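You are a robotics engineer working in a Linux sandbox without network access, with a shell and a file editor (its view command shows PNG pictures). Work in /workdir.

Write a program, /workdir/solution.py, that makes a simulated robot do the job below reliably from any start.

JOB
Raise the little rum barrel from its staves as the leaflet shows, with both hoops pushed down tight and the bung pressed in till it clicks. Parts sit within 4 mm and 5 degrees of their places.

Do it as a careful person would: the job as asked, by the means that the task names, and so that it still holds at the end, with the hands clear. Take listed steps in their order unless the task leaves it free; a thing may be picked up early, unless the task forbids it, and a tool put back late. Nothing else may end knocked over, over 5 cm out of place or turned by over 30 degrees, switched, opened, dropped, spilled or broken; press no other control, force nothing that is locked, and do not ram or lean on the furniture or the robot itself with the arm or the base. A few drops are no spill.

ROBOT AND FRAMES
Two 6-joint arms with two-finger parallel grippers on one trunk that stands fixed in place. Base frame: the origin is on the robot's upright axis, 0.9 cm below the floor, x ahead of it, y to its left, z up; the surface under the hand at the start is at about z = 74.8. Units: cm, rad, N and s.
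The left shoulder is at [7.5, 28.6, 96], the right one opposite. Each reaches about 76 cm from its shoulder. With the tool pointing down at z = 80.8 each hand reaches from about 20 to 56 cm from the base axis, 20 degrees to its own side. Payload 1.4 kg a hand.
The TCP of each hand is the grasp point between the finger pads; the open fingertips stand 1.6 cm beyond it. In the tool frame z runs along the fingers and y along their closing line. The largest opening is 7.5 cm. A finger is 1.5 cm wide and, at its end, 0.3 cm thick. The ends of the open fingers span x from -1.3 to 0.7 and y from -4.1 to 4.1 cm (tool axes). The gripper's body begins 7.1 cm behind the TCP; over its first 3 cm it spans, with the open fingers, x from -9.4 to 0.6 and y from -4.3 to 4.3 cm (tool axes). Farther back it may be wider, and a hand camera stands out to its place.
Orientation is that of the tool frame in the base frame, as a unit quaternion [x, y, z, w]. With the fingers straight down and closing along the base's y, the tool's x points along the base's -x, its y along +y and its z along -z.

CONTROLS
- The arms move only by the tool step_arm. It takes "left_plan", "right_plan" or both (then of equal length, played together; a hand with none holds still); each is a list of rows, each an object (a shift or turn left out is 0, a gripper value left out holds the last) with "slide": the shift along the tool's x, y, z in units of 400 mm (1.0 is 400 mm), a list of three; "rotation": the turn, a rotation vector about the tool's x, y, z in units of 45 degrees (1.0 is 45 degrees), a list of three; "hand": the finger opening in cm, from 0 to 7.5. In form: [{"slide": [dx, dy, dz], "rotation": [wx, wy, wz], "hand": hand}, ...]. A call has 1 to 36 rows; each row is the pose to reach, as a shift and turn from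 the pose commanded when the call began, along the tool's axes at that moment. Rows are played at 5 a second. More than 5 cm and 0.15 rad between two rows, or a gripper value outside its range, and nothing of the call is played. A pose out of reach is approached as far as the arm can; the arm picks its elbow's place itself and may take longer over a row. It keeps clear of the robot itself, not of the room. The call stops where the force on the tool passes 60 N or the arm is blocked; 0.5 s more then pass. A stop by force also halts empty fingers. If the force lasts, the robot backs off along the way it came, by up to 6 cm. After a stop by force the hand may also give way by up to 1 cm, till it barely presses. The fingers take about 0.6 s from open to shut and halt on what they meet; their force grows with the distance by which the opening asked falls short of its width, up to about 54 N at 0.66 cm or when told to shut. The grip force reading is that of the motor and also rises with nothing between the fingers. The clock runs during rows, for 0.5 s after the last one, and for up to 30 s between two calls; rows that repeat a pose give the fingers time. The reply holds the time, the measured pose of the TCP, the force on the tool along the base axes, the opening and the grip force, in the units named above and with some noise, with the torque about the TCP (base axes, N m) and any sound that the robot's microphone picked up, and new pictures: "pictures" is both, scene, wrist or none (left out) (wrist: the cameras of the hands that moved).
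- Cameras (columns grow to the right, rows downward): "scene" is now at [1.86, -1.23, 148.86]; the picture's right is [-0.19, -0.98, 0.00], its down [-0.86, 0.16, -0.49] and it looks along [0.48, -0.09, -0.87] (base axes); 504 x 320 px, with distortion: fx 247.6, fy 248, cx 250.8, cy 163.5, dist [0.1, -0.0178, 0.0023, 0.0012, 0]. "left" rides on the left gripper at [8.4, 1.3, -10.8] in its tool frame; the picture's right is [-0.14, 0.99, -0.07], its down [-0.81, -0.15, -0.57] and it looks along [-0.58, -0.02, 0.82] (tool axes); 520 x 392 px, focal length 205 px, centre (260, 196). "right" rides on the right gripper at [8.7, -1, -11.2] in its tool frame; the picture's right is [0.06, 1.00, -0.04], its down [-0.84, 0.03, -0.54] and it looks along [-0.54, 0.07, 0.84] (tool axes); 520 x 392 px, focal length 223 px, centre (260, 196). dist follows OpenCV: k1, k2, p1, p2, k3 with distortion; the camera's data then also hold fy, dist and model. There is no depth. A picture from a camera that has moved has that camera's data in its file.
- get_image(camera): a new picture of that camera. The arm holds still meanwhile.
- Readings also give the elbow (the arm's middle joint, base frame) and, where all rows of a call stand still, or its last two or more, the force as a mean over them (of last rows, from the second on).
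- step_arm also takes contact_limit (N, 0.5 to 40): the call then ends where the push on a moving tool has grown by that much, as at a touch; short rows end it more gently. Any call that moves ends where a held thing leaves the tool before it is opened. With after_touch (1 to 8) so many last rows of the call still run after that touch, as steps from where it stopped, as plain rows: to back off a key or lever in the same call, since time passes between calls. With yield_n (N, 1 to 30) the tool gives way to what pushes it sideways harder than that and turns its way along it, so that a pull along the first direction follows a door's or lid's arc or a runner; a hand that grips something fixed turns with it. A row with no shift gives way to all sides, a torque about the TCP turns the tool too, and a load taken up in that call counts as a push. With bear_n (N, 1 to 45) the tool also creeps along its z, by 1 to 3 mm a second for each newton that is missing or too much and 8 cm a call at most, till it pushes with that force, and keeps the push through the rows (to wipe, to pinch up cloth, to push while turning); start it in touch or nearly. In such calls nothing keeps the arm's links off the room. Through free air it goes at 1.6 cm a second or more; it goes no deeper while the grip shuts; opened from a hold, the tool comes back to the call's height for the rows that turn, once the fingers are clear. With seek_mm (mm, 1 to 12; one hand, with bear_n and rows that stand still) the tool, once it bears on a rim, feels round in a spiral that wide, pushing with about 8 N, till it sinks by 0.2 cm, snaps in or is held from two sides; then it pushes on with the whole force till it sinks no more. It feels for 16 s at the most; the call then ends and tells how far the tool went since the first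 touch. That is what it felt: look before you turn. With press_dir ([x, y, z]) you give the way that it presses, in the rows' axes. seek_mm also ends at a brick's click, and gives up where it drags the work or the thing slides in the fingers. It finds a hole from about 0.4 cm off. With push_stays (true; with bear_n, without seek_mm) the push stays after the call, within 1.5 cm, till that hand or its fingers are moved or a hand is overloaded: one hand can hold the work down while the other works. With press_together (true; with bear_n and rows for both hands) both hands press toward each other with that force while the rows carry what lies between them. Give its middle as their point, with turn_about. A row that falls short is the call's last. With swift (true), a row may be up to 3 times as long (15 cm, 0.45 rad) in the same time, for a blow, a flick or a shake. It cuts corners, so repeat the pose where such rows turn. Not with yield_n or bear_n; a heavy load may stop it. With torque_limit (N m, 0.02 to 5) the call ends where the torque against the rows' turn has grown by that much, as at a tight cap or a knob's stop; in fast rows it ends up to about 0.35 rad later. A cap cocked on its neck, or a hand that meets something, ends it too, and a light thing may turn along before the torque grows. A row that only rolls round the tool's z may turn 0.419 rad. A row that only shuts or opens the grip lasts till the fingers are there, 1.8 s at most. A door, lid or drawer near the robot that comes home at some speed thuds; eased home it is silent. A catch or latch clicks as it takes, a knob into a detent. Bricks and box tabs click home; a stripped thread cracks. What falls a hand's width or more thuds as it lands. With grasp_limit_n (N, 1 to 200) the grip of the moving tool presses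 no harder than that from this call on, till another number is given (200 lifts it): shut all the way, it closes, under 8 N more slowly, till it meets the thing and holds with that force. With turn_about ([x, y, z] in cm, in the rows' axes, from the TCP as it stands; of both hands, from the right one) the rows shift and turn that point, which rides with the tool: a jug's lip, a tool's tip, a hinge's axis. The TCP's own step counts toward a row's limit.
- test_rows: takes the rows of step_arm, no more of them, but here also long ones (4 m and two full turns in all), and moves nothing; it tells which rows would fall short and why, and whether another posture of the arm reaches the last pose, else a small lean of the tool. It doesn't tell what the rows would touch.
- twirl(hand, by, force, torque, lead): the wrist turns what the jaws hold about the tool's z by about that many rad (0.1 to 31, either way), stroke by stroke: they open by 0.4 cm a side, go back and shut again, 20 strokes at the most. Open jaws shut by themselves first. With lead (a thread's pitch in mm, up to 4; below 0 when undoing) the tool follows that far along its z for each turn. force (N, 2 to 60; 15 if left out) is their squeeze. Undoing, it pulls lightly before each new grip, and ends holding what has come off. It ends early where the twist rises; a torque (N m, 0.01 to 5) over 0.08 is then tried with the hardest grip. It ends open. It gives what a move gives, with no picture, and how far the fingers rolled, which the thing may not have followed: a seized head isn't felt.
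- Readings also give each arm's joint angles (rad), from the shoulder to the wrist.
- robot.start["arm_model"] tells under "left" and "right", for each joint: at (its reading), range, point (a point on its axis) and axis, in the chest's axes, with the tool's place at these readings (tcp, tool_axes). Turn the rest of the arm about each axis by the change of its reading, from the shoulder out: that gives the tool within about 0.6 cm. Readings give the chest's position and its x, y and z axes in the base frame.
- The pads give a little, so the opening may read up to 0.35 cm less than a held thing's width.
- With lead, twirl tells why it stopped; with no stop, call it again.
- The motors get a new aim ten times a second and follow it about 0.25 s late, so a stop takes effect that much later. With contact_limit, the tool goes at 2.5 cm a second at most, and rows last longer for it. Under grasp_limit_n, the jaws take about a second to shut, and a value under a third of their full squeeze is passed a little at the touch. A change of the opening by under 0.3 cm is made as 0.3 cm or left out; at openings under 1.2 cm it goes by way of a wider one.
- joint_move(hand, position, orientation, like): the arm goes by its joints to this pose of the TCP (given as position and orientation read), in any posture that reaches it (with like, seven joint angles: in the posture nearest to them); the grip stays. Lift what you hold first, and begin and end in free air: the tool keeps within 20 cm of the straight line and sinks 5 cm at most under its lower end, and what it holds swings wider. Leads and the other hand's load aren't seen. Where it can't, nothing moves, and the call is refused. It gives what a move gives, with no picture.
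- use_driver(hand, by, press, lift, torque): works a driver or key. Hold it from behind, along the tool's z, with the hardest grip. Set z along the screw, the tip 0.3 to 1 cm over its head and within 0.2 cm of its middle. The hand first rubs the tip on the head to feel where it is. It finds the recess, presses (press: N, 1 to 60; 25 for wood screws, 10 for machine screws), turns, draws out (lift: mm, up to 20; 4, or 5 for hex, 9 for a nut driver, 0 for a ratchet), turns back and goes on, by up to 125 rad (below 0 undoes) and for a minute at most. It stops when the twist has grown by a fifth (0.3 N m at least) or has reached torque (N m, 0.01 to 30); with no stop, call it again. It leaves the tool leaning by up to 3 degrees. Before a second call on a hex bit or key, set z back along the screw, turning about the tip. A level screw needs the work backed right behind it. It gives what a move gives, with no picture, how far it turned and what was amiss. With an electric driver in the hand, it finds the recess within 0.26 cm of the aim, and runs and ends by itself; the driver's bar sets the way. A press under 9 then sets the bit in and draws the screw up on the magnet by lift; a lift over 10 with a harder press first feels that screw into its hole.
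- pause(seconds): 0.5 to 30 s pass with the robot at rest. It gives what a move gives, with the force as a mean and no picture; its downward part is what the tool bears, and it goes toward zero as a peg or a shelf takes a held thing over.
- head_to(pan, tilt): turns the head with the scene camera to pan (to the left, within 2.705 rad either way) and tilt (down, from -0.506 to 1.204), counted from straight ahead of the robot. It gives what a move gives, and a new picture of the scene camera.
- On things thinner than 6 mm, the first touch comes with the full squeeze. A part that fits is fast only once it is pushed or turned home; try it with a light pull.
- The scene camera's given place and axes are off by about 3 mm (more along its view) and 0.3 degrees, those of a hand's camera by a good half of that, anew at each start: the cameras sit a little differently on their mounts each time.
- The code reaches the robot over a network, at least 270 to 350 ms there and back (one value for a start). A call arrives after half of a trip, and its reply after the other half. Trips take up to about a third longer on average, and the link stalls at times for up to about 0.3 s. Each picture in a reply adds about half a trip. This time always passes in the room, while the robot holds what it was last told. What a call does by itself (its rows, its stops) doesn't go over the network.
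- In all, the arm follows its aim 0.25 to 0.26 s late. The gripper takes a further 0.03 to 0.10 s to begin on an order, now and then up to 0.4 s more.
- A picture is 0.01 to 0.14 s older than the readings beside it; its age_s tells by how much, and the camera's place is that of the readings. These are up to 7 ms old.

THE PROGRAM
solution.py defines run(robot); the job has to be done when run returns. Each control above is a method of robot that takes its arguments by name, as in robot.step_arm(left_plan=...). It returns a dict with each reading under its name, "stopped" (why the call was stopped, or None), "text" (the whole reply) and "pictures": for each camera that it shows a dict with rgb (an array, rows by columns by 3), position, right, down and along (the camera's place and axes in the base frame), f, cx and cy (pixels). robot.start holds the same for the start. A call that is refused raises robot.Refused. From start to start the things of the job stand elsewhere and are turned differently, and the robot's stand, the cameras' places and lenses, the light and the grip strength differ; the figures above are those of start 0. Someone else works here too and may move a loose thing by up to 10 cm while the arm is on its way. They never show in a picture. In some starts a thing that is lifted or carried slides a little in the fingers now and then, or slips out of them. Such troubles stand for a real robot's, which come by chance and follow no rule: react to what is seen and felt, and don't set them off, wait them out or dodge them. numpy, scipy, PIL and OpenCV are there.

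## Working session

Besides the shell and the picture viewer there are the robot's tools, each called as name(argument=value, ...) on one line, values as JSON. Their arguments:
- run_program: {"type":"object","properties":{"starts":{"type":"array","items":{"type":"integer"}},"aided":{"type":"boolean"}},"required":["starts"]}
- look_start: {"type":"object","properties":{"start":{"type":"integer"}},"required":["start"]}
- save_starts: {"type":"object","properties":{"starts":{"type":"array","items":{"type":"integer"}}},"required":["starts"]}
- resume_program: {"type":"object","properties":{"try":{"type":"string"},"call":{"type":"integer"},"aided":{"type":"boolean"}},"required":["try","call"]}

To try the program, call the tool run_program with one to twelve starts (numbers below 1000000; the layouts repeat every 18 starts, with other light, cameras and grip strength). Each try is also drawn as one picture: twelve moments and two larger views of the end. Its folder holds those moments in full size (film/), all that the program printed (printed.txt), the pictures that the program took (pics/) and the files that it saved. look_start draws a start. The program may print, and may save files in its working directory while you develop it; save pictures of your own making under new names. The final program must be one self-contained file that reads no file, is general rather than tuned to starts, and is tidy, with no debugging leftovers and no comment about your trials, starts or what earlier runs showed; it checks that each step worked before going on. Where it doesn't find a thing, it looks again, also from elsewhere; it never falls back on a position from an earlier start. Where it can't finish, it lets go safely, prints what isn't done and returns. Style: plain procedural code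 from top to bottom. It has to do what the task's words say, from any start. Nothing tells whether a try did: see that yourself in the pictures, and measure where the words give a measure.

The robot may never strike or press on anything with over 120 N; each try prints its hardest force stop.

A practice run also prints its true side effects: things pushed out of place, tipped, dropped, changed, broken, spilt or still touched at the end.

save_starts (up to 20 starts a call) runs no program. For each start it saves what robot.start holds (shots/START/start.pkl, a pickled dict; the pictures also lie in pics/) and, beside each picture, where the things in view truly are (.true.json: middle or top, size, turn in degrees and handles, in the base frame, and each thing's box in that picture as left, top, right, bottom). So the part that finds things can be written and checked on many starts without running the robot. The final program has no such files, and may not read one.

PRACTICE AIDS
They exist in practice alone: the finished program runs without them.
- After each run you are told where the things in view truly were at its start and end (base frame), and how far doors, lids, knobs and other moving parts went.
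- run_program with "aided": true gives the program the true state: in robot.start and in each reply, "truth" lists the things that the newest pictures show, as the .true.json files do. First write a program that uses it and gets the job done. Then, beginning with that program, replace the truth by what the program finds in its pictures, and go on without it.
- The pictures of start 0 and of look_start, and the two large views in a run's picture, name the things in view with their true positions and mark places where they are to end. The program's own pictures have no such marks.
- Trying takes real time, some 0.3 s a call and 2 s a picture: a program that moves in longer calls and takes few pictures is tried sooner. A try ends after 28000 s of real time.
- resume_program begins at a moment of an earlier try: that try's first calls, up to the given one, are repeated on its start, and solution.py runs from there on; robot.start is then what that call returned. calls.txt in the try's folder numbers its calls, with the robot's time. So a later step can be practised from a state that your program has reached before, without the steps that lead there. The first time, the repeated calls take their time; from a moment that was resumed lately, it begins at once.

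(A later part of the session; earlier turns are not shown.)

```bash
cd /workdir && wc -l src/*.py && cat src/9_job.py
```

```text
   151 src/1_geometry.py
   166 src/2_shapes.py
   214 src/3_calibration.py
    74 src/4_vision.py
   173 src/5_fitting.py
   341 src/6_finding.py
   275 src/7_moving.py
   540 src/8_taking.py
   473 src/9_job.py
  2407 total


# ---------------------------------------------------------------- the job

SURVEY = np.array([[0.89, -0.14, 1.63, 1.3, 1.6, 0.88], [-0.44, -0.21, 2.13, 1.01, 0.9, 1.86], [-0.42, -0.06, 1.89, 1.3, 1.41, -0.33],
                   [0.9, 0.15, 1.86, 0.75, 2.32, -1.83], [0.64, 0.74, 0.84, 1.3, 1.79, -1.89], [0.05, 0.47, 1.28, 1.42, 1.98, -1.83],
                   [-0.31, 0.28, 1.4, 1.13, 1.53, -1.88], [-0.47, -0.24, 1.88, 0.93, 1.57, -1.68]])
MOST_TROUBLES = 7
BARREL_TOP = GROOVE_HEIGHT + 2 * STAVE_END
SEAT_HEIGHTS = {"wide hoop": 12.8, "head": 16.35, "small hoop": 16.39, "bung": 17.28}
PRESSED_AT = {"wide hoop": (6.35, 1.76), "head": (3.0, 0.78), "small hoop": (5.9, 1.48), "bung": (0, 2.8)}     # radius, height
SPIRAL = spin(EZ, np.arange(19) * 1.1) @ shift(np.r_[np.linspace(0, 0.4, 18), 0]) @ spin(EZ, np.arange(19) * -1.1)


def get_bearings(w):
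    views = []
    for hand in HANDS:
        set_command(w, hand, tool_pose(hand, PARKED))
    for hand in HANDS:
        for q in [*SURVEY, PARKED]:
            if set_command(w, hand, tool_pose(hand, q)):
                views.append(picture(w, hand))
    calibrate(w, views)
    find_table(w, views)
    find_size(w, views)
    find_things(w, views, KINDS)
    take_stock(w, views)
    dev_look(w, views)  # DEV
    say("stock", " ".join("%s:%s" % (t["kind"][:4], "LOST" if t["T"] is None else "%d" % (100 * t["support"])) for t in w["things"]))  # DEV


def look_around(w):
    """Looks over the table from fresh places, also at where missing things last were."""
    views = []
    missing = [thing["was"][:3, 3] for thing in w["things"] if thing["T"] is None and "was" in thing]
    for hand in HANDS:
        if w["arms"][hand]["held"]:
            continue
        scene, tour = scene_for(w, hand, 0), list((SURVEY + w["dice"].normal(0, 0.04, SURVEY.shape)))
        for point in missing[:2]:
            q, cameras = viewpoints(w, hand, np.r_[point[:2], w["table"]], (34, 40), (0.9, 1.2))
            high = tool_pose(hand, q)[:, 2, 3] > w["table"] + 20
            tour += [first_clear(w, scene, q[high], cameras[high, :3, 3] @ way, 3) for way in (EX, -EX + EY, -EX - EY)]
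        for q in tour:
            if q is not None and clearance(w, scene, q)[0] > 2.5:
                travel(w, hand, q, 0)
                views.append(picture(w, hand))
        park(w, hand)
    take_stock(w, views)
    for thing in w["things"]:
        thing["sought"] += 1
    dev_look(w, views)  # DEV
    say("stock", " ".join("%s:%s" % (t["kind"][:4], "LOST" if t["T"] is None else "%d" % (100 * t["support"])) for t in w["things"]))  # DEV
    if the(w, "foot")["T"] is None:
        raise RuntimeError("no foot was found")
    note_seats(w)


def site_costs(w, sites):
    """For each of these sites of the foot: how awkward its farthest slot is for the hands."""
    grips = grips_for(w, "oak stave")
    tools = stave_seat(w, np.arange(0, 8, 0.5), 4.5, 1.5)[:, None] @ grips["T"][by_upper_end(grips) & (grips["slide"] == 0)]
    tools = shift(*np.transpose(sites), w["table"])[:, None, None] @ tools
    return 1.2 / np.max([postures(w, hand, tools)[1] for hand in HANDS], (0, 3)).min(1).clip(0.01)


def place_foot(w):
    """Stands the foot where the hands reach all round it, with nothing lying on it."""
    foot, sites = the(w, "foot"), np.transpose(grid(np.arange(30, 50.1, 1.0), np.arange(-16, 16.1, 1.0)))
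    awkward = site_costs(w, sites) + 0.1 * norm(sites - [38, 0]) + 99 * (inside_table(w, sites) < 10)
    for _ in range(10):
        others, here = [other for other in known(w, foot) if not holder(w, other)], foot["T"][:2, 3]
        gaps = np.array([plan_of(w, [other]).query(np.r_[[here], sites])[0] - 8.3 * w["size"] for other in others])
        gaps[:, 0] += [2.5 if hull(w, other)[:, 2].max() < w["table"] + 3.5 or other["kind"] not in PARTS else 1 for other in others]
        bother = np.array([1.5 + 3 * upright(other, other["T"]) if other["kind"] in PARTS else 99 for other in others])
        stay = np.inf if holder(w, foot) else site_costs(w, [here])[0] + 0.1 * norm(here - [38, 0]) - 1.5
        best = np.argmin(np.r_[stay, awkward + bother @ (gaps[:, 1:] < 0.7) + 0.2 * (2.5 - gaps[:, 1:]).clip(0, 1.8).sum(0)])
        site = np.r_[[here], sites][best]
        in_way = [other for other, gap in zip(others, gaps[:, [0, best]].min(1)) if gap < 0.7 and other["kind"] in PARTS]
        say("site", site, [t["kind"] for t in in_way])  # DEV
        if in_way and not holder(w, foot):
            move_part(w, min(in_way, key=lambda other: len(burden(w, other)) * 99 + min(ease_of_taking(w, other), 50)), site)
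        elif best:
            move_part(w, foot, site, shift(*site, w["table"]) @ spin(EZ, np.arange(0, 6.2, 0.26)))
        else:
            return
    raise RuntimeError("no room for the foot")


def move_part(w, thing, site, places=None):
    """Lays a part aside or at one of these places. Where it can't be taken yet, does one thing toward that."""
    if holder(w, thing) or not burden(w, thing) and np.isfinite(ease_of_taking(w, thing)):
        set_down(w, thing, free_places(w, thing, site) if places is None else places)
    elif not free_up(w, thing, site):
        raise RuntimeError("no way to get at the %s" % thing["kind"])


def gather_parts(w):
    """Brings nearer the parts that no hand could take with the barrel standing in the way."""
    while w["gathered"] < 6:
        foot = the(w, "foot")["T"]
        later = w | {"things": w["things"] + [{"kind": "oak stave", "T": foot @ stave_seat(w, slot, out=0.5)} for slot in range(8)]}
        hard = [thing for thing in loose(w, *PARTS) if not holder(w, thing) and ease_of_taking(later, thing, neighbours(w, thing)) > 9]
        if not hard:
            return
        w["gathered"] += 1
        move_part(w, min(hard, key=lambda thing: len(burden(w, thing)) * 99 + min(ease_of_taking(w, thing), 50)), foot[:2, 3])


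def band_view(w, slot):
    """A low, close picture of the foot's band at this slot, if a hand can take one."""
    frame = the(w, "foot")["T"] @ spin(EZ, slot * EIGHTH) @ shift(6 * w["size"], 0, 3.5 * w["size"])
    point, options = frame[:3, 3], []
    for hand in HANDS:
        scene = scene_for(w, hand, 0, alone=True)
        q, cameras = viewpoints(w, hand, point, (13, 15, 18, 22), (0.2, 0.35, 0.5, 0.65))
        sight = cameras[:, :3, 3] - point
        cost = norm(sight) / 15 - 3 * unit(sight) @ frame[:3, 0] + w["dice"].uniform(0, 0.2, len(q))
        cost += sum(np.isfinite(scene["points"].query(point + far * unit(sight), distance_upper_bound=0.8)[0]) for far in range(3, 13))
        best = first_clear(w, scene, q, cost, 2)
        if best is not None:
            options.append((cost[norm(q - best).argmin()], hand, best))
    cost, hand, q = min(options, key=lambda option: option[0], default=(np.inf, None, None))
    say("band view", slot, cost, hand)  # DEV
    if cost > 0.5:
        return []
    park(w, OTHER[hand])
    travel(w, hand, q, 0)
    views = look(w, hand, reaches=(12, 7, 4, 2))
    confirm(w, the(w, "foot"))
    return views


def rivet_scores(w, view):
    """For each half degree round the foot: how clearly the view shows two bright dots side by side on its band."""
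    bearing, z = np.meshgrid(np.radians(np.arange(0, 360, 0.5)), np.arange(3.1, 4.3, 0.05))
    radius, foot = np.interp(z, [GROOVE_HEIGHT, BAND_HEIGHT], [5.72, 6.29]), the(w, "foot")["T"]
    points = w["size"] * np.stack([radius * np.cos(bearing), radius * np.sin(bearing), z], -1)
    ahead = apply(inverse(view["T"]) @ foot @ spin(EZ, -yaw_of(foot)), points)
    spots = pixels(view, ahead)
    depth, _ = first_hits(view, faces_in_view(w, view, known(w)), spots[::7].reshape(-1, 2))
    seen = (depth.reshape(4, -1) > ahead[::7, :, 2] - 0.4).all(0) & sample(view["clear"], spots).all(0)
    band = gaussian_filter(tones(sample(view["smooth"], spots))[..., 0], 1.5, mode=("nearest", "wrap"))
    around = [np.roll(band, np.round(7 * way[:2]).astype(int), (0, 1)) for way in spin(EZ, np.arange(8) * EIGHTH)[:, 0]]
    dots = (band - np.sort(around, 0)[-3])[7:-7]
    pairs = np.minimum(np.roll(dots, 7, 1), np.roll(dots, -8, 1)).max(0) * minimum_filter1d(seen, 45, mode="wrap")
    return np.clip(pairs - 0.02, 0, 0.2)


def find_rivets(w):
    """Counts the foot's slots from the one over the rivets of its band. Where they can't be seen, turns the foot."""
    foot, scores = the(w, "foot"), np.zeros(720)
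    for slot in range(8):
        for view in band_view(w, slot) if scores.max() < 0.14 else ():
            scores += gaussian_filter(rivet_scores(w, view), 2, mode="wrap")
    say("rivets", scores.max() * 100, 100 * np.roll(scores, 30 - scores.argmax())[60:].max())  # DEV
    if scores.max() < 0.015 + 2 * np.roll(scores, 30 - scores.argmax())[60:].max():
        if not burden(w, foot):
            set_down(w, foot, foot["T"] @ spin(EZ, np.r_[1.2:5.1:0.26]))
        raise RuntimeError("the foot's rivets were not to be seen")
    foot["T"] = foot["T"] @ spin(EZ, np.radians(scores.argmax() / 2) - yaw_of(foot["T"]))
    say("rivets off by", [(t['yaw'] - 90 - np.degrees(yaw_of(foot["T"])) + 180) % 360 - 180 for t in DEV["truth"] if t["name"] == "barrel foot"])  # DEV
    foot["seat"] = "foot"
    note_seats(w)


def ready_foot(w):
    place_foot(w)
    gather_parts(w)
    find_rivets(w)


def note_seats(w):
    """Notes which staves stand in which slots of the foot. A foot that was lost takes its turn from the tap stave in it."""
    foot = the(w, "foot")
    for thing in sorted(known(w), key=lambda thing: thing["kind"] != "tap stave"):
        if upright(thing, thing["T"]) and not holder(w, thing):
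            marks = w["size"] * LEADING_POINTS[thing["kind"]]
            leading = thing["kind"] == "tap stave" and foot["seat"] is None
            x, y = (inverse(foot["T"]) @ thing["T"])[:2, 3]
            seats = foot["T"] @ stave_seat(w, np.array([np.arctan2(y, x) / EIGHTH]) if leading else np.arange(8))
            miss = norm(apply(seats, marks) - apply(thing["T"], marks)).max(1)
            thing["seat"] = int(miss.argmin()) if miss.min() < 0.65 and thing["T"][2, 2] > 0.97 else None
            if leading and thing["seat"] == 0:
                foot.update(T=foot["T"] @ spin(EZ, np.arctan2(y, x)), seat="foot")


def stave_seat(w, slot, height=0.0, out=0.0, lean=0.0, aside=0.0):
    """In the foot's frame: a stave in its slot, or with its lower end so far from there."""
    heel = w["size"] * np.array([-1.1, 0, -STAVE_END])
    return (spin(EZ, slot * EIGHTH) @ shift(w["size"] * STAVE_RADIUS + heel[0] + out, aside, w["size"] * GROOVE_HEIGHT + height)
            @ spin(EY, lean) @ shift(*-heel))


def take_posts(w, hand, first, last, point, facing, opening=None):
    """Takes a hand to the first of the poses that it is to work in, and the other to watch the point; all in the foot's frame."""
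    foot = the(w, "foot")
    working = joints_for(hand, foot["T"] @ np.array([first, last]))
    park(w, OTHER[hand])
    travel(w, hand, working[0], opening)
    watch(w, OTHER[hand], apply(foot["T"], point), working, foot["T"][:3, :3] @ facing)
    views = look(w, *HANDS, reaches=(12, 7, 4, 2))
    confirm(w, foot)
    return views


def bring(w, things, places, point, facing=0 * EX):
    """Holds one of these like things over one of these places in the foot's frame. Gives hand, thing and place."""
    hand, number = fetch(w, things, the(w, "foot")["T"] @ places)
    thing, in_hand = w["arms"][hand]["held"], w["arms"][hand]["grip"]
    views = take_posts(w, hand, hovering(thing, places[number]) @ inverse(in_hand), places[number] @ inverse(in_hand), point, facing)
    if thing["support"] < 0.7:
        views = relocate(w, thing, slipped(w, thing), *HANDS)
    confirm(w, thing)
    if study_staves(w, views, [thing]):
        raise RuntimeError("the stave in hand is the wrong one or the wrong way round")
    snap(w, "over")  # DEV
    return hand, thing, places[number]


def raise_stave(w, slot):
    foot, seat = the(w, "foot"), stave_seat(w, slot)
    things = loose(w, STAVES[slot == 0])
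    astray = [thing for thing in things if norm(thing["T"][:2, 3] - foot["T"][:2, 3]) < 8 or holder(w, thing)]
    hand, thing, _ = bring(w, astray or things, seat[None], apply(seat, -3 * EZ), seat[:3, 0])
    steer(w, hand, foot, stave_seat(w, slot, 3.6, 1.0, 0.04), HANDS, 0.2)
    steer(w, hand, foot, stave_seat(w, slot, 3.3, 0.25, 0.04), HANDS, 0.12)
    steer(w, hand, foot, stave_seat(w, slot, 1.7, 0.2, 0.03), HANDS, 0.1)
    steer(w, hand, foot, stave_seat(w, slot, 0.7, 0.1, 0.02), HANDS, 0.15, 2)
    steer(w, hand, foot, stave_seat(w, slot, -0.2, 0.0, 0.01), HANDS, 0.3, 2)
    let_go(w, hand)
    look(w, *HANDS)
    say("seated", slot, difference(inverse(foot["T"] @ stave_seat(w, slot)) @ thing["T"], pose()) * [57, 57, 57, 1, 1, 1], thing["support"])  # DEV
    confirm(w, thing)
    note_seats(w)
    if thing["seat"] != slot:
        raise RuntimeError("the %s does not stand in its slot" % thing["kind"])


def seat_of(w, kind, rise=0.0, yaw=0.0):
    """In the foot's frame: a hoop, the head or the bung in its place, or so far above it."""
    return shift(0, 0, w["size"] * SEAT_HEIGHTS[kind] + rise) @ spin(EZ, yaw)


def off_seat(w, thing):
    """How far a hoop, the head or the bung is above its place, how far beside it, and how much it is tilted."""
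    T = inverse(the(w, "foot")["T"] @ seat_of(w, thing["kind"])) @ thing["T"]
    say("  off seat", thing["kind"], T[2, 3], T[:2, 3], np.degrees(T[:2, 2]), thing["support"])  # DEV
    return T[2, 3], norm(T[:2, 3]), norm(T[:2, 2])


def on_the_way_down(w, kind, height, T):
    """Poses, level or tilted and turned as this one, of a part between its place on the barrel and this height above it."""
    foot = the(w, "foot")["T"]
    rise, bearing = grid(np.linspace(0, height, 5), np.arange(0, 6.2, 1.05))
    tilt = np.minimum(rise, height - rise) / 6
    return (foot @ seat_of(w, kind, rise, bearing) @ spin(EY, tilt) @ spin(EZ, yaw_of(inverse(foot) @ T) - bearing))[5:-5]


def find_on_barrel(w, thing):
    """Finds a part that may have sunk or tilted on its way down to its place."""
    relocate(w, thing, [thing["T"], *on_the_way_down(w, thing["kind"], off_seat(w, thing)[0], thing["T"])], *HANDS)
    confirm(w, thing)


def plan_press(w, thing, pressed):
    """The hand and its pose, in the foot's frame, for pressing a part where it stands high, away from the sides just pressed."""
    foot, (radius, height) = the(w, "foot")["T"], w["size"] * np.array(PRESSED_AT[thing["kind"]])
    bearing, lean, slant, yaw = grid(np.arange(0, 6.2, 0.26), [-0.1, 0, 0.1, 0.2], np.arange(-0.45, 0.5, 0.15), np.arange(-0.9, 1, 0.3))
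    out = spin(EZ, bearing)[:, :3, 0]
    now = inverse(foot) @ thing["T"]
    spots = now[:3, 3] + height * now[:3, 2] + radius * (out - np.outer(out @ now[:3, 2], now[:3, 2]))
    tools = shift(*spots.T) @ spin(EZ, bearing) @ spin(EY, np.pi + lean) @ spin(EX, slant) @ spin(EZ, yaw) @ shift(0, 0, -FINGERTIP)
    own = 3 * abs(lean) + 4 * slant ** 2 + 0.7 * yaw ** 2 - 4 * spots[:, 2] / (np.ptp(spots[:, 2]) + 0.4)
    own += sum(weight * out @ side for weight, side in zip((1, 0.7), pressed[::-1]))
    options = []
    for hand in HANDS:
        costs, q = reach_costs(w, hand, 0.06, *(foot @ shift(0, 0, up) @ tools for up in (0, -1.5, 3)))
        costs = with_air(w, scene_for(w, hand, 0, [thing], alone=True), q, costs + own, -0.6)
        options.append((costs.min(), hand, tools[costs.argmin()], out[costs.argmin()]))
    cost, *plan = min(options, key=lambda option: option[0])
    if np.isinf(cost):
        raise RuntimeError("no hand can press on the %s" % thing["kind"])
    return plan


def press(w, thing, force, pressed):
    """Presses a part down with the shut fingertips, and notes the side."""
    foot = the(w, "foot")
    hand, place, side = plan_press(w, thing, pressed)
    say("press", thing["kind"], hand, foot["T"][:3, :3] @ side, (foot["T"] @ place)[:3, 2])  # DEV
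    pressed.append(side)
    take_posts(w, hand, shift(0, 0, 3) @ place, place, place[:3, 3] * [0.5, 0.5, 1] - 2 * EZ, side, 0)
    steer(w, hand, foot, shift(0, 0, 0.7) @ place, HANDS, 0.15, 3)
    glide(w, hand, foot["T"] @ shift(0, 0, -0.4) @ place, step=0.3)
    for push in (2, 4, 6, 9, *range(force % 6 + 12, force + 1, 6)):
        push_down(w, hand, foot["T"] @ place, push)
        tip = apply(inverse(foot["T"] @ seat_of(w, thing["kind"])) @ tool(w, hand), FINGERTIP * EZ)
        say("  tip", push, norm(tip[:2]), tip[2] - w["size"] * PRESSED_AT[thing["kind"]][1])  # DEV
        if tip[2] < w["size"] * PRESSED_AT[thing["kind"]][1] - 0.8 - 0.03 * push:
            break
    ease_off(w, hand)
    glide(w, hand, shift(0, 0, 4) @ tool(w, hand))
    find_on_barrel(w, thing)


def fit_hoop(w, kind):
    foot, thing, pressed = the(w, "foot"), the(w, kind), []
    if holder(w, thing) or off_seat(w, thing)[1] > 1.5:
        hand, _, place = bring(w, [thing], shift(0, 0, w["size"] * BARREL_TOP - 0.5) @ spin(EZ, np.arange(0, 6.2, 0.26)), BARREL_TOP * EZ)
        for height, within in ((1.6, 0.3), (0.8, 0.12), (0.3, 0.3), (0, 0.4)):
            steer(w, hand, foot, shift(0, 0, height) @ place, HANDS, within, 3)
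        let_go(w, hand)
        find_on_barrel(w, thing)
        snap(w, "laid on")  # DEV
    for _ in range(10):
        rise, aside, tilt = off_seat(w, thing)
        if len(pressed) >= 3 and rise + 6 * tilt < 0.3:
            thing["seat"] = kind
            return
        press(w, thing, 25 if len(pressed) < 4 else 38, pressed)
        snap(w, "pressed")  # DEV
    raise RuntimeError("the %s would not go down" % kind)


def work_in(w, hand, push, *places):
    """Moves what the hand holds over these places while it pushes so, all in the foot's frame, and looks."""
    foot = the(w, "foot")["T"]
    bear(w, hand, foot[:3, :3] @ push, *foot @ places @ inverse(w["arms"][hand]["grip"]))
    check_hold(w, hand)
    look(w, *HANDS)
    off_seat(w, w["arms"][hand]["held"])  # DEV


def fit_head(w):
    """Dips one edge of the head between the staves, slides it home against them, and levels it onto their ledge."""
    foot, thing, pressed = the(w, "foot"), the(w, "head"), []
    if holder(w, thing) or abs(off_seat(w, thing)[0]) > 0.9:
        hand, _, seat = bring(w, [thing], seat_of(w, "head", 0, np.arange(8) * EIGHTH), BARREL_TOP * EZ)
        steer(w, hand, foot, seat @ shift(-0.6, 0, 2.7) @ spin(EY, 0.15), HANDS, 0.15, 3)
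        steer(w, hand, foot, seat @ shift(-0.6, 0, 1.9) @ spin(EY, 0.15), HANDS, 0.25, 2)
        work_in(w, hand, -3 * EZ, seat @ shift(-0.6) @ spin(EY, 0.15))
        wiggle = shift(0, 0.3 * np.array([0, 1, -1, 1, -1, 0])) @ spin(EZ, 0.04 * np.array([0, 1, 1, -1, -1, 0]))
        for tilt in (0.15, 0.12, 0.05, 0):
            work_in(w, hand, 7 * tilt * seat[:3, 0] - 4 * EZ, *seat @ shift(2 * tilt) @ wiggle @ spin(EY, tilt))
        for push in (6, 9, 12):
            if off_seat(w, thing)[0] > 0.3:
                work_in(w, hand, -push * EZ, *seat @ SPIRAL)
        work_in(w, hand, -EZ, seat)
        let_go(w, hand)
        find_on_barrel(w, thing)
    for _ in range(3):
        rise, aside, tilt = off_seat(w, thing)
        if rise + 4 * tilt < 0.35 and aside < 0.5:
            thing["seat"] = "head"
            return
        press(w, thing, 15, pressed)
    raise RuntimeError("the head would not go in")


def insert_bung(w):
    """Feels the bung into the head's hole and, with the fingers still on it, presses harder and harder till it clicks."""
    foot, thing = the(w, "foot"), the(w, "bung")
    hand, _, seat = bring(w, [thing], seat_of(w, "bung", 1.0, np.arange(0, 6.2, 0.26)), BARREL_TOP * EZ)
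    for height, within in ((1.4, 0.2), (0.6, 0.08), (0.2, 0.2)):
        seat[:2, 3] = apply(inverse(foot["T"]) @ the(w, "head")["T"], 2.2 * EZ)[:2]
        steer(w, hand, foot, shift(0, 0, height) @ seat, HANDS, within, 3)
    w["clicked"] = False
    for push in (3, 4, 6, 8):
        work_in(w, hand, -push * EZ, *seat @ SPIRAL[:1 if push == 3 else None])
        if off_seat(w, thing)[0] < 1.2 * w["size"] and norm((inverse(foot["T"] @ seat) @ thing["T"])[:2, 3]) < 0.25:
            break
    else:
        raise RuntimeError("the bung did not find its hole")
    snap(w, "bung in")  # DEV
    place = foot["T"] @ seat @ inverse(w["arms"][hand]["grip"])
    for push in range(9, 46, 4):
        if not w["clicked"]:
            push_down(w, hand, place, push)
    ease_off(w, hand)
    let_go(w, hand)
    find_on_barrel(w, thing)


def fit_bung(w):
    thing, pressed = the(w, "bung"), []
    if holder(w, thing) or max(off_seat(w, thing) * np.array([0.8, 2, 5])) > 1:
        insert_bung(w)
    while off_seat(w, thing)[0] > (0.45 if w["clicked"] else 0.15):
        if len(pressed) == 2:
            raise RuntimeError("the bung did not click home")
        press(w, thing, 48, pressed)
    thing["seat"] = "bung"


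def withdraw(w, hand):
    """Backs the hand off the straight way that gives it the most air, and parks it."""
    if w["arms"][hand]["push"].any():
        ease_off(w, hand)
    scene, start = scene_for(w, hand), tool(w, hand)
    if clearance(w, scene, joints(w, hand))[0] < 1:
        ways = unit(np.array([EZ, -start[:3, 2], EZ - start[:3, 2], EZ - EX]))
        q, room = postures(w, hand, shift(*np.transpose(np.arange(1, 6)[:, None, None] * ways)) @ start)
        air = np.where(room.min(1) > 0, clearance(w, scene, q).reshape(room.shape).clip(max=1).sum(1), -99)
        glide(w, hand, shift(*5 * ways[air.argmax()]) @ start)
    park(w, hand)


def lay_aside(w, keep=(), anyhow=False):
    """Empties the hands of all but these things; anyhow, as they hang in the fingers."""
    for arm in w["arms"].values():
        if arm["held"] and not any(arm["held"] is thing for thing in keep):
            turn = (spin(EY, np.pi - 0.5) @ arm["grip"])[:3, :3] if anyhow else None
            set_down(w, arm["held"], free_places(w, arm["held"], site_of(w), turn))


def recover(w, kind, troubles):
    """Before a step that needs such a part: clears the hands away, and looks for what is missing or may have moved."""
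    for hand in sorted(HANDS, key=lambda hand: bool(w["arms"][hand]["held"])):
        withdraw(w, hand)
    if troubles % 3 == 0 < troubles:
        lay_aside(w, [the(w, "foot")], troubles > 3)
    unsought = any(thing["T"] is None and thing["sought"] < 2 for thing in w["things"])
    if unsought or troubles % 2 == 0 < troubles or the(w, "foot")["T"] is None or not loose(w, kind):
        look_around(w)
    if not loose(w, kind):
        raise RuntimeError("no %s was found" % kind)


def steps_left(w):
    """The steps still to do, in the leaflet's order: what each is called, the part that it needs, and how it is done."""
    steps = {"foot": ("foot", "foot", ready_foot)}
    steps |= {slot: ("stave %d" % (slot + 1), STAVES[slot == 0], raise_stave, slot) for slot in range(8)}
    for kind, *how in (("wide hoop", fit_hoop, "wide hoop"), ("head", fit_head), ("small hoop", fit_hoop, "small hoop"), ("bung", fit_bung)):
        steps[kind] = (kind, kind, *how)
    return [step for seat, step in steps.items() if not any(thing["seat"] == seat for thing in w["things"])]


def attempt(w, step, *details):
    """Tells whether the step went through without a trouble."""
    try:
        step(w, *details)
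    except Exception as trouble:
        say(traceback.format_exc()) if not isinstance(trouble, RuntimeError) else 0  # DEV
        say("TROUBLE", trouble, traceback.format_exc().count("File"), [l.split()[-1] for l in traceback.format_exc().split("\n") if "File" in l])  # DEV
        print("Trouble:", trouble)
        return False
    return True


def build(w):
    """Does the steps in their order. A step that runs into trouble is begun anew from what is then seen."""
    troubles = 0
    for _ in range(60):
        if not steps_left(w) or troubles > MOST_TROUBLES:
            return
        name, kind, *how = steps_left(w)[0]
        snap(w, "step " + name)  # DEV
        if attempt(w, recover, kind, troubles) and (steps_left(w)[0][0] != name or attempt(w, *how)):
            troubles = 0
        else:
            troubles += 1


def run(robot):
    w = new_world(robot)
    if any(attempt(w, get_bearings) for _ in range(3)):
        build(w)
        any(attempt(w, lay_aside, (), number > 0) for number in range(4))
        for hand in HANDS * 2:
            attempt(w, withdraw, hand)
    if steps_left(w):
        print("Not done:", ", ".join(step[0] for step in steps_left(w)))
```

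```bash
cd /workdir && cat src/7_moving.py
```

```text
# ---------------------------------------------------------------- keeping clear of things

AIR = 1.6          # clearance kept on the way from place to place
PARKED = np.array([-0.45, -0.1, 1.6, 1.2, 1.57, 0])
JOINT_WEIGHT = np.array([1.5, 1.5, 1.2, 0.8, 0.7, 0.5])
BALL_MARGIN = np.r_[np.tile(np.interp(FINGER_BALLS[:, 2], [-7, -1], [0.4, 0]), 2), [0.4] * len(PALM_BALLS), [1.0] * 10]


def hull(w, thing):
    """Points on a thing's skin and edges, with a berth around the tap."""
    shape = SHAPES[thing["kind"]]
    berth = (0.5 * (shape["paint"] == BRASS)[:, None] * shape["normal"])[shape["skin face"]]
    return apply(thing["T"], w["size"] * np.r_[shape["skin"] + berth, shape["edge"][shape["crease"]]])


def scene_for(w, hand, opening=None, without=(), alone=False):
    """What this arm has to keep clear of, and what it carries."""
    arm, other = w["arms"][hand], w["arms"][OTHER[hand]]
    points = [hull(w, thing)[::4 if thing["kind"] == "leaflet" else 1]
              for thing in known(w, arm["held"], other["held"] if alone else None, *without)]
    points = np.concatenate(points + [np.zeros((1, 3))])
    scene = {"hand": hand, "opening": arm["opening"] if opening is None else opening, "load": np.zeros((0, 3)),
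             "points": cKDTree(points, balanced_tree=False), "floor": w["table"],
             "other": None if alone else arm_balls(OTHER[hand], joints(w, OTHER[hand]), other["opening"])}
    return carrying(w, scene, arm["held"], arm["grip"]) if arm["held"] else scene


def carrying(w, scene, thing, in_hand):
    points = SHAPES[thing["kind"]]["edge"]
    return scene | {"load": apply(in_hand, w["size"] * points[np.linspace(0, len(points) - 1, 90).astype(int)])}


def clearance(w, scene, q):
    """For each posture: how far the arm and its load are from everything else, up to 3 cm."""
    q = np.reshape(q, (-1, 6))
    centres, radii = arm_balls(scene["hand"], q, scene["opening"])
    load = apply(tool_pose(scene["hand"], q), scene["load"])
    centres, radii = np.concatenate([centres, load], 1), np.r_[radii + BALL_MARGIN, np.zeros(load.shape[1])]
    x, y, z = np.moveaxis(centres, -1, 0)
    plate = np.hypot(np.maximum(x - 14.5, 0), np.maximum(abs(z - 85) - 5, 0))
    mast = np.hypot(np.maximum(x - 11, 0), np.maximum(abs(y) - 12, 0))
    gaps = np.minimum(np.minimum(plate, mast), z - scene["floor"])
    for group, reach in ((radii < 1, 4), (radii >= 1, 9)):
        gaps[:, group] = np.minimum(gaps[:, group], scene["points"].query(centres[:, group], eps=0.03, distance_upper_bound=reach)[0])
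    if scene["other"]:
        apart = cdist(centres.reshape(-1, 3), scene["other"][0]) - scene["other"][1]
        gaps = np.minimum(gaps, apart.min(1).reshape(gaps.shape))
    return np.minimum((gaps - radii).min(1), 3.0)


def joint_line(start, goal, step):
    return np.linspace(start, goal, int(norm((goal - start) * JOINT_WEIGHT) / step) + 2)


def tool_line(start, goal, step):
    change = difference(goal, start)
    shares = np.linspace(0, 1, int(max(norm(change[3:]), 15 * norm(change[:3])) / step) + 2)[1:]
    return np.array([nudged(start, share * change) for share in shares])


def plan_route(w, scene, start, goal):
    """Postures that lead from start to goal through free air, with any load kept over the table."""
    def air(q):
        if not len(scene["load"]):
            return clearance(w, scene, q)
        return np.minimum(clearance(w, scene, q), inside_table(w, apply(tool_pose(scene["hand"], q), scene["load"]).mean(1)) - 1)

    ends, wanted = air(np.array([start, goal])) - 0.15, AIR

    def passable(q):
        away = np.minimum(ends[0] + 4 * norm((q - start) * JOINT_WEIGHT), ends[1] + 4 * norm((q - goal) * JOINT_WEIGHT))
        return air(q) >= np.minimum(away, wanted)

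    trees = [[start]], [[goal]]       # each entry is a route from that end
    for round_number in range(70):
        wanted = np.interp(round_number, [15, 60], [AIR, 0.4])
        tips = [np.array([route[-1] for route in tree]) for tree in trees]
        apart = cdist(tips[0] * JOINT_WEIGHT, tips[1] * JOINT_WEIGHT)
        for _ in range(min(round_number * 3 + 1, 6)):
            a, b = np.unravel_index(np.argmin(apart + w["dice"].uniform(0, 9, (len(apart), 1)) + w["dice"].uniform(0, 9, len(apart.T))), apart.shape)
            if passable(joint_line(tips[0][a], tips[1][b], 0.04)).all():
                route, short = trees[0][a] + trees[1][b][::-1], [0]
                while short[-1] < len(route) - 1:
                    short.append(next(k for k in range(len(route) - 1, 0, -1)
                                      if k == short[-1] + 1 or passable(joint_line(route[short[-1]], route[k], 0.04)).all()))
                return [route[k] for k in short]
        for tree, tip in zip(trees, tips):
            aims = w["dice"].choice(tip, 30) + w["dice"].normal([0, -0.5, 0, 0, 0, 0], 1 / JOINT_WEIGHT, (30, 6)) * w["dice"].uniform(0.05, 0.7, (30, 1))
            aims = aims.clip(JOINT_LOW + 0.15, JOINT_HIGH - 0.15)
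            nearest = cdist(aims * JOINT_WEIGHT, tip * JOINT_WEIGHT).argmin(1)
            step = (aims - tip[nearest]) / np.maximum(norm((aims - tip[nearest]) * JOINT_WEIGHT) / 0.4, 1)[:, None]
            lines = tip[nearest] + np.linspace(0.1, 1, 10)[:, None, None] * step
            free = passable(lines.reshape(-1, 6)).reshape(10, -1).cumprod(0).sum(0)
            tree.extend([tree[nearest[k]] + [lines[free[k] - 2, k]] for k in np.flatnonzero(free > 1)])
    raise RuntimeError("no free way for the %s arm" % scene["hand"])


def postures(w, hand, poses):
    """True joint angles for these tool poses, and how far the motors then are from their stops."""
    q = joints_for(hand, poses)
    made_up = q - joints_for(hand, shift(*-root_shift(w, hand)) @ poses)
    read = q - w["arms"][hand]["errors"][:6] - made_up / np.maximum(abs(made_up).max(-1, keepdims=True) / MOST_MADE_UP, 1)
    return q, np.minimum(joint_room(read), joint_room(q + [0, 0, 0.1, 0, 0, 0]))


# ---------------------------------------------------------------- moving and looking

def play_rows(w, hand, commands, opening=None, **manner):
    arm = w["arms"][hand]
    rows = [{"slide": (step[:3, 3] / 40).tolist(), "rotation": (Rotation.from_matrix(step[:3, :3]).as_rotvec() / EIGHTH).tolist()}
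            for step in inverse(arm["command"]) @ commands]
    if opening is not None:
        rows[0]["hand"] = float(np.clip(opening, 0, 7.5))
    reply = w["robot"].step_arm(**{hand + "_plan": rows}, **manner)
    note_readings(w, reply)
    DEV['cmd'] = commands[-1]; dev_reply(w, hand, reply)  # DEV
    w["clicked"] |= bool(re.search("snap|click", reply["text"]))
    short = "out of reach" in reply["text"]
    arm.update(command=commands[-1], adrift=arm["adrift"] or short)
    if reply["stopped"] or short and not arm["push"].any():
        arm.update(command=read_pose(reply, hand), adrift=True, push=0 * EZ)
        set_command(w, hand, arm["command"])
        check_hold(w, hand)
        raise RuntimeError("the %s arm was stopped: %s" % (hand, reply["stopped"] or "out of reach"))


def strain(w, hand, q, push):
    """How far the soft joints' commands have to lead them, to bear what the hand holds and to push so with the fingertips."""
    arm, T = w["arms"][hand], tool_pose(hand, q)
    torque = push @ jacobian(hand, q, apply(T, FINGERTIP * EZ))[3:]
    if arm["held"]:
        torque += WEIGHTS[arm["held"]["kind"]] * jacobian(hand, q, (T @ arm["grip"])[:3, 3])[5]
    return torque / STIFFNESS


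def follow(w, hand, path, opening=None, push=0 * EZ):
    """Goes through these true postures, leading each joint by what friction, load and push hold back."""
    arm = w["arms"][hand]
    at, way, lead, commands = arm["read"], arm["way"], np.zeros(6), [arm["command"]]
    errors = joint_errors(w, hand, at)
    for q, arm["push"] in zip(path, np.linspace(arm["push"] * push.any(), push, len(path) + 1)[1:]):
        errors = joint_errors(w, hand, q - joint_errors(w, hand, q - errors, way), way)
        way, lead = np.clip(way + (q - errors - at) / 0.003, -1, 1), np.clip(lead + 2.5 * (q - errors - at), -LAG, LAG)
        at = q - errors
        motors = np.clip(at + lead + strain(w, hand, q, arm["push"]), JOINT_LOW - 0.02, JOINT_HIGH + 0.02)
        commands.extend(tool_line(commands[-1], tool_pose(hand, motors), 2.1))
    arm["aim"] = at  # DEV
    for first in range(1, len(commands), 36):
        play_rows(w, hand, commands[first:first + 36], opening)


def glide(w, hand, *poses, step=0.7, push=0 * EZ):
    """Moves the tool along straight lines through these poses."""
    line = np.concatenate([tool_line(a, b, step) for a, b in zip((tool(w, hand),) + poses, poses)])
    path, room = postures(w, hand, np.repeat(line, 1 + push.any() * 4 // len(line), 0))
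    if room.min() < -0.05:
        raise RuntimeError("out of the %s arm's reach" % hand)
    follow(w, hand, path, push=push)


def bear(w, hand, push, *poses):
    """Pushes with this force while the tool passes over these poses, at whatever height it has got to."""
    sunk = tool(w, hand)[2, 3] - poses[0][2, 3]
    glide(w, hand, *shift(0, 0, sunk) @ poses, step=0.3, push=push)


def push_down(w, hand, T, force):
    """Pushes down at this pose. What would take too long a lead of the joints, the robot's own pressing adds."""
    arm, q = w["arms"][hand], joints(w, hand)
    give = strain(w, hand, q, -EZ) - strain(w, hand, q, 0 * EZ)
    led = min(force, 0.24 / abs(give).max(), 13 / norm(jacobian(hand, q, T[:3, 3])[3:] @ give))
    if not arm["adrift"] or not arm["push"].any():
        bear(w, hand, -led * EZ, T)
    if force > led + 2 or arm["adrift"]:
        arm["adrift"] = True
        play_rows(w, hand, [arm["command"]] * 12, bear_n=min(float(force), 45.0), push_stays=True, press_dir=(-arm["command"][2, :3]).tolist())


def ease_off(w, hand):
    """Ends a push, with the tool staying where it is."""
    w["arms"][hand]["push"] = 0 * EZ
    if not set_command(w, hand, tool_pose(hand, w["arms"][hand]["read"])):
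        glide(w, hand, tool(w, hand))


def travel(w, hand, goal, opening=None):
    """Takes the arm to a posture through free air."""
    arm = w["arms"][hand]
    scene = scene_for(w, hand, max(opening or 0, arm["opening"]))
    route = plan_route(w, scene, joints(w, hand), goal)
    path = np.concatenate([joint_line(a, b, 0.075) for a, b in zip(route, route[1:])])
    follow(w, hand, path, opening)
    if abs(arm["read"] - joints_for(hand, arm["command"])).max() > 0.12:
        ease_off(w, hand)
        raise RuntimeError("the %s arm was held up on its way" % hand)
    set_command(w, hand, arm["command"])
    check_hold(w, hand)


def set_command(w, hand, T):
    """Gives the arm an absolute aim, from which later rows are counted."""
    try:
        reply = w["robot"].joint_move(hand=hand, position=T[:3, 3].tolist(),
                                      orientation=Rotation.from_matrix(T[:3, :3]).as_quat().tolist())
    except w["robot"].Refused as refusal:
        print("refused", refusal)  # DEV
        return False
    note_readings(w, reply)
    w["arms"][hand].update(command=read_pose(reply, hand) if reply["stopped"] else T, adrift=bool(reply["stopped"]))
    return not reply["stopped"]


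def set_fingers(w, hand, opening):
    play_rows(w, hand, [w["arms"][hand]["command"]] * 2, opening)


def check_hold(w, hand):
    arm = w["arms"][hand]
    if arm["held"] and arm["opening"] < min(arm["width"] / 4, 0.3):
        thing, arm["held"] = arm["held"], None
        lose(thing)
        raise RuntimeError("the %s slipped out of the %s hand" % (thing["kind"], hand))


def picture(w, hand):
    reply = w["robot"].get_image(camera=hand)
    note_readings(w, reply)
    return new_view(w, hand, reply["pictures"][hand]) | {"call": DEV["n"]}  # DEV
    return new_view(w, hand, reply["pictures"][hand])


def look(w, *hands, reaches=(8, 4, 2)):
    """Takes pictures with these hands and corrects all beliefs by them."""
    views = [picture(w, hand) for hand in hands]
    for thing in known(w):
        forget(w, thing["terms"], np.repeat([0.015, 0.12] if holder(w, thing) else [0.002, 0.02], 3), 1.0)
    fit_world(w, views, reaches, PLAY / 4, 42)
    dev_look(w, views)  # DEV
    return views


def viewpoints(w, hand, point, distances, slopes):
    """Postures in which this hand's camera has the point in the free part of its picture, and the cameras' poses."""
    bearing, slope, distance, roll, aside = grid(np.arange(0, 6.2, 0.35), slopes, distances, np.arange(0, 6.2, 0.4), [-0.35, 0, 0.35])
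    cameras = (shift(*point) @ spin(EZ, bearing) @ spin(EY, np.pi / 2 + slope) @ shift(0, 0, -distance) @ spin(EZ, roll)
               @ spin(EY, aside) @ spin(EX, -0.33))
    q, room = postures(w, hand, cameras @ inverse(mount(w, hand)))
    return q[room > 0.08], cameras[room > 0.08]


def first_clear(w, scene, q, cost, air):
    """The cheapest of these postures that has so much air around it."""
    order = np.argsort(cost)[:1500]
    for first in range(0, len(order), 50):
        clear = clearance(w, scene, q[order[first:first + 50]]) >= air
        if clear.any():
            return q[order[first + clear.argmax()]]
    return None


def watch(w, hand, point, working, facing=0 * EX, slopes=(0.35, 0.6, 0.85)):
    """Takes this hand to where its camera sees the point while the other arm is in the working postures."""
    centres, radii = arm_balls(OTHER[hand], working, 4)
    centres, radii = centres[:, radii > 1].reshape(-1, 3), np.tile(radii[radii > 1], len(working))
    q, cameras = viewpoints(w, hand, point, (20, 24, 29, 35), slopes)
    sight = cameras[:, :3, 3] - point
    hidden = sum((cdist(point + share * sight, centres) < radii + 1).any(1) for share in (0.3, 0.45, 0.6, 0.8))
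    alike = abs(unit(sight) @ unit((tool_pose(OTHER[hand], working[-1]) @ mount(w, OTHER[hand]))[:3, 3] - point))
    cost = norm(sight) / 12 + 2 * hidden + alike - 0.8 * unit(sight) @ facing + 0.15 * norm((q - joints(w, hand)) * JOINT_WEIGHT)
    scene = scene_for(w, hand)
    scene["other"] = (np.r_[scene["other"][0], centres, [point]], np.r_[scene["other"][1], radii + 2, 7])
    best = first_clear(w, scene, q, cost, 2.5)
    travel(w, hand, PARKED if best is None else best)
```

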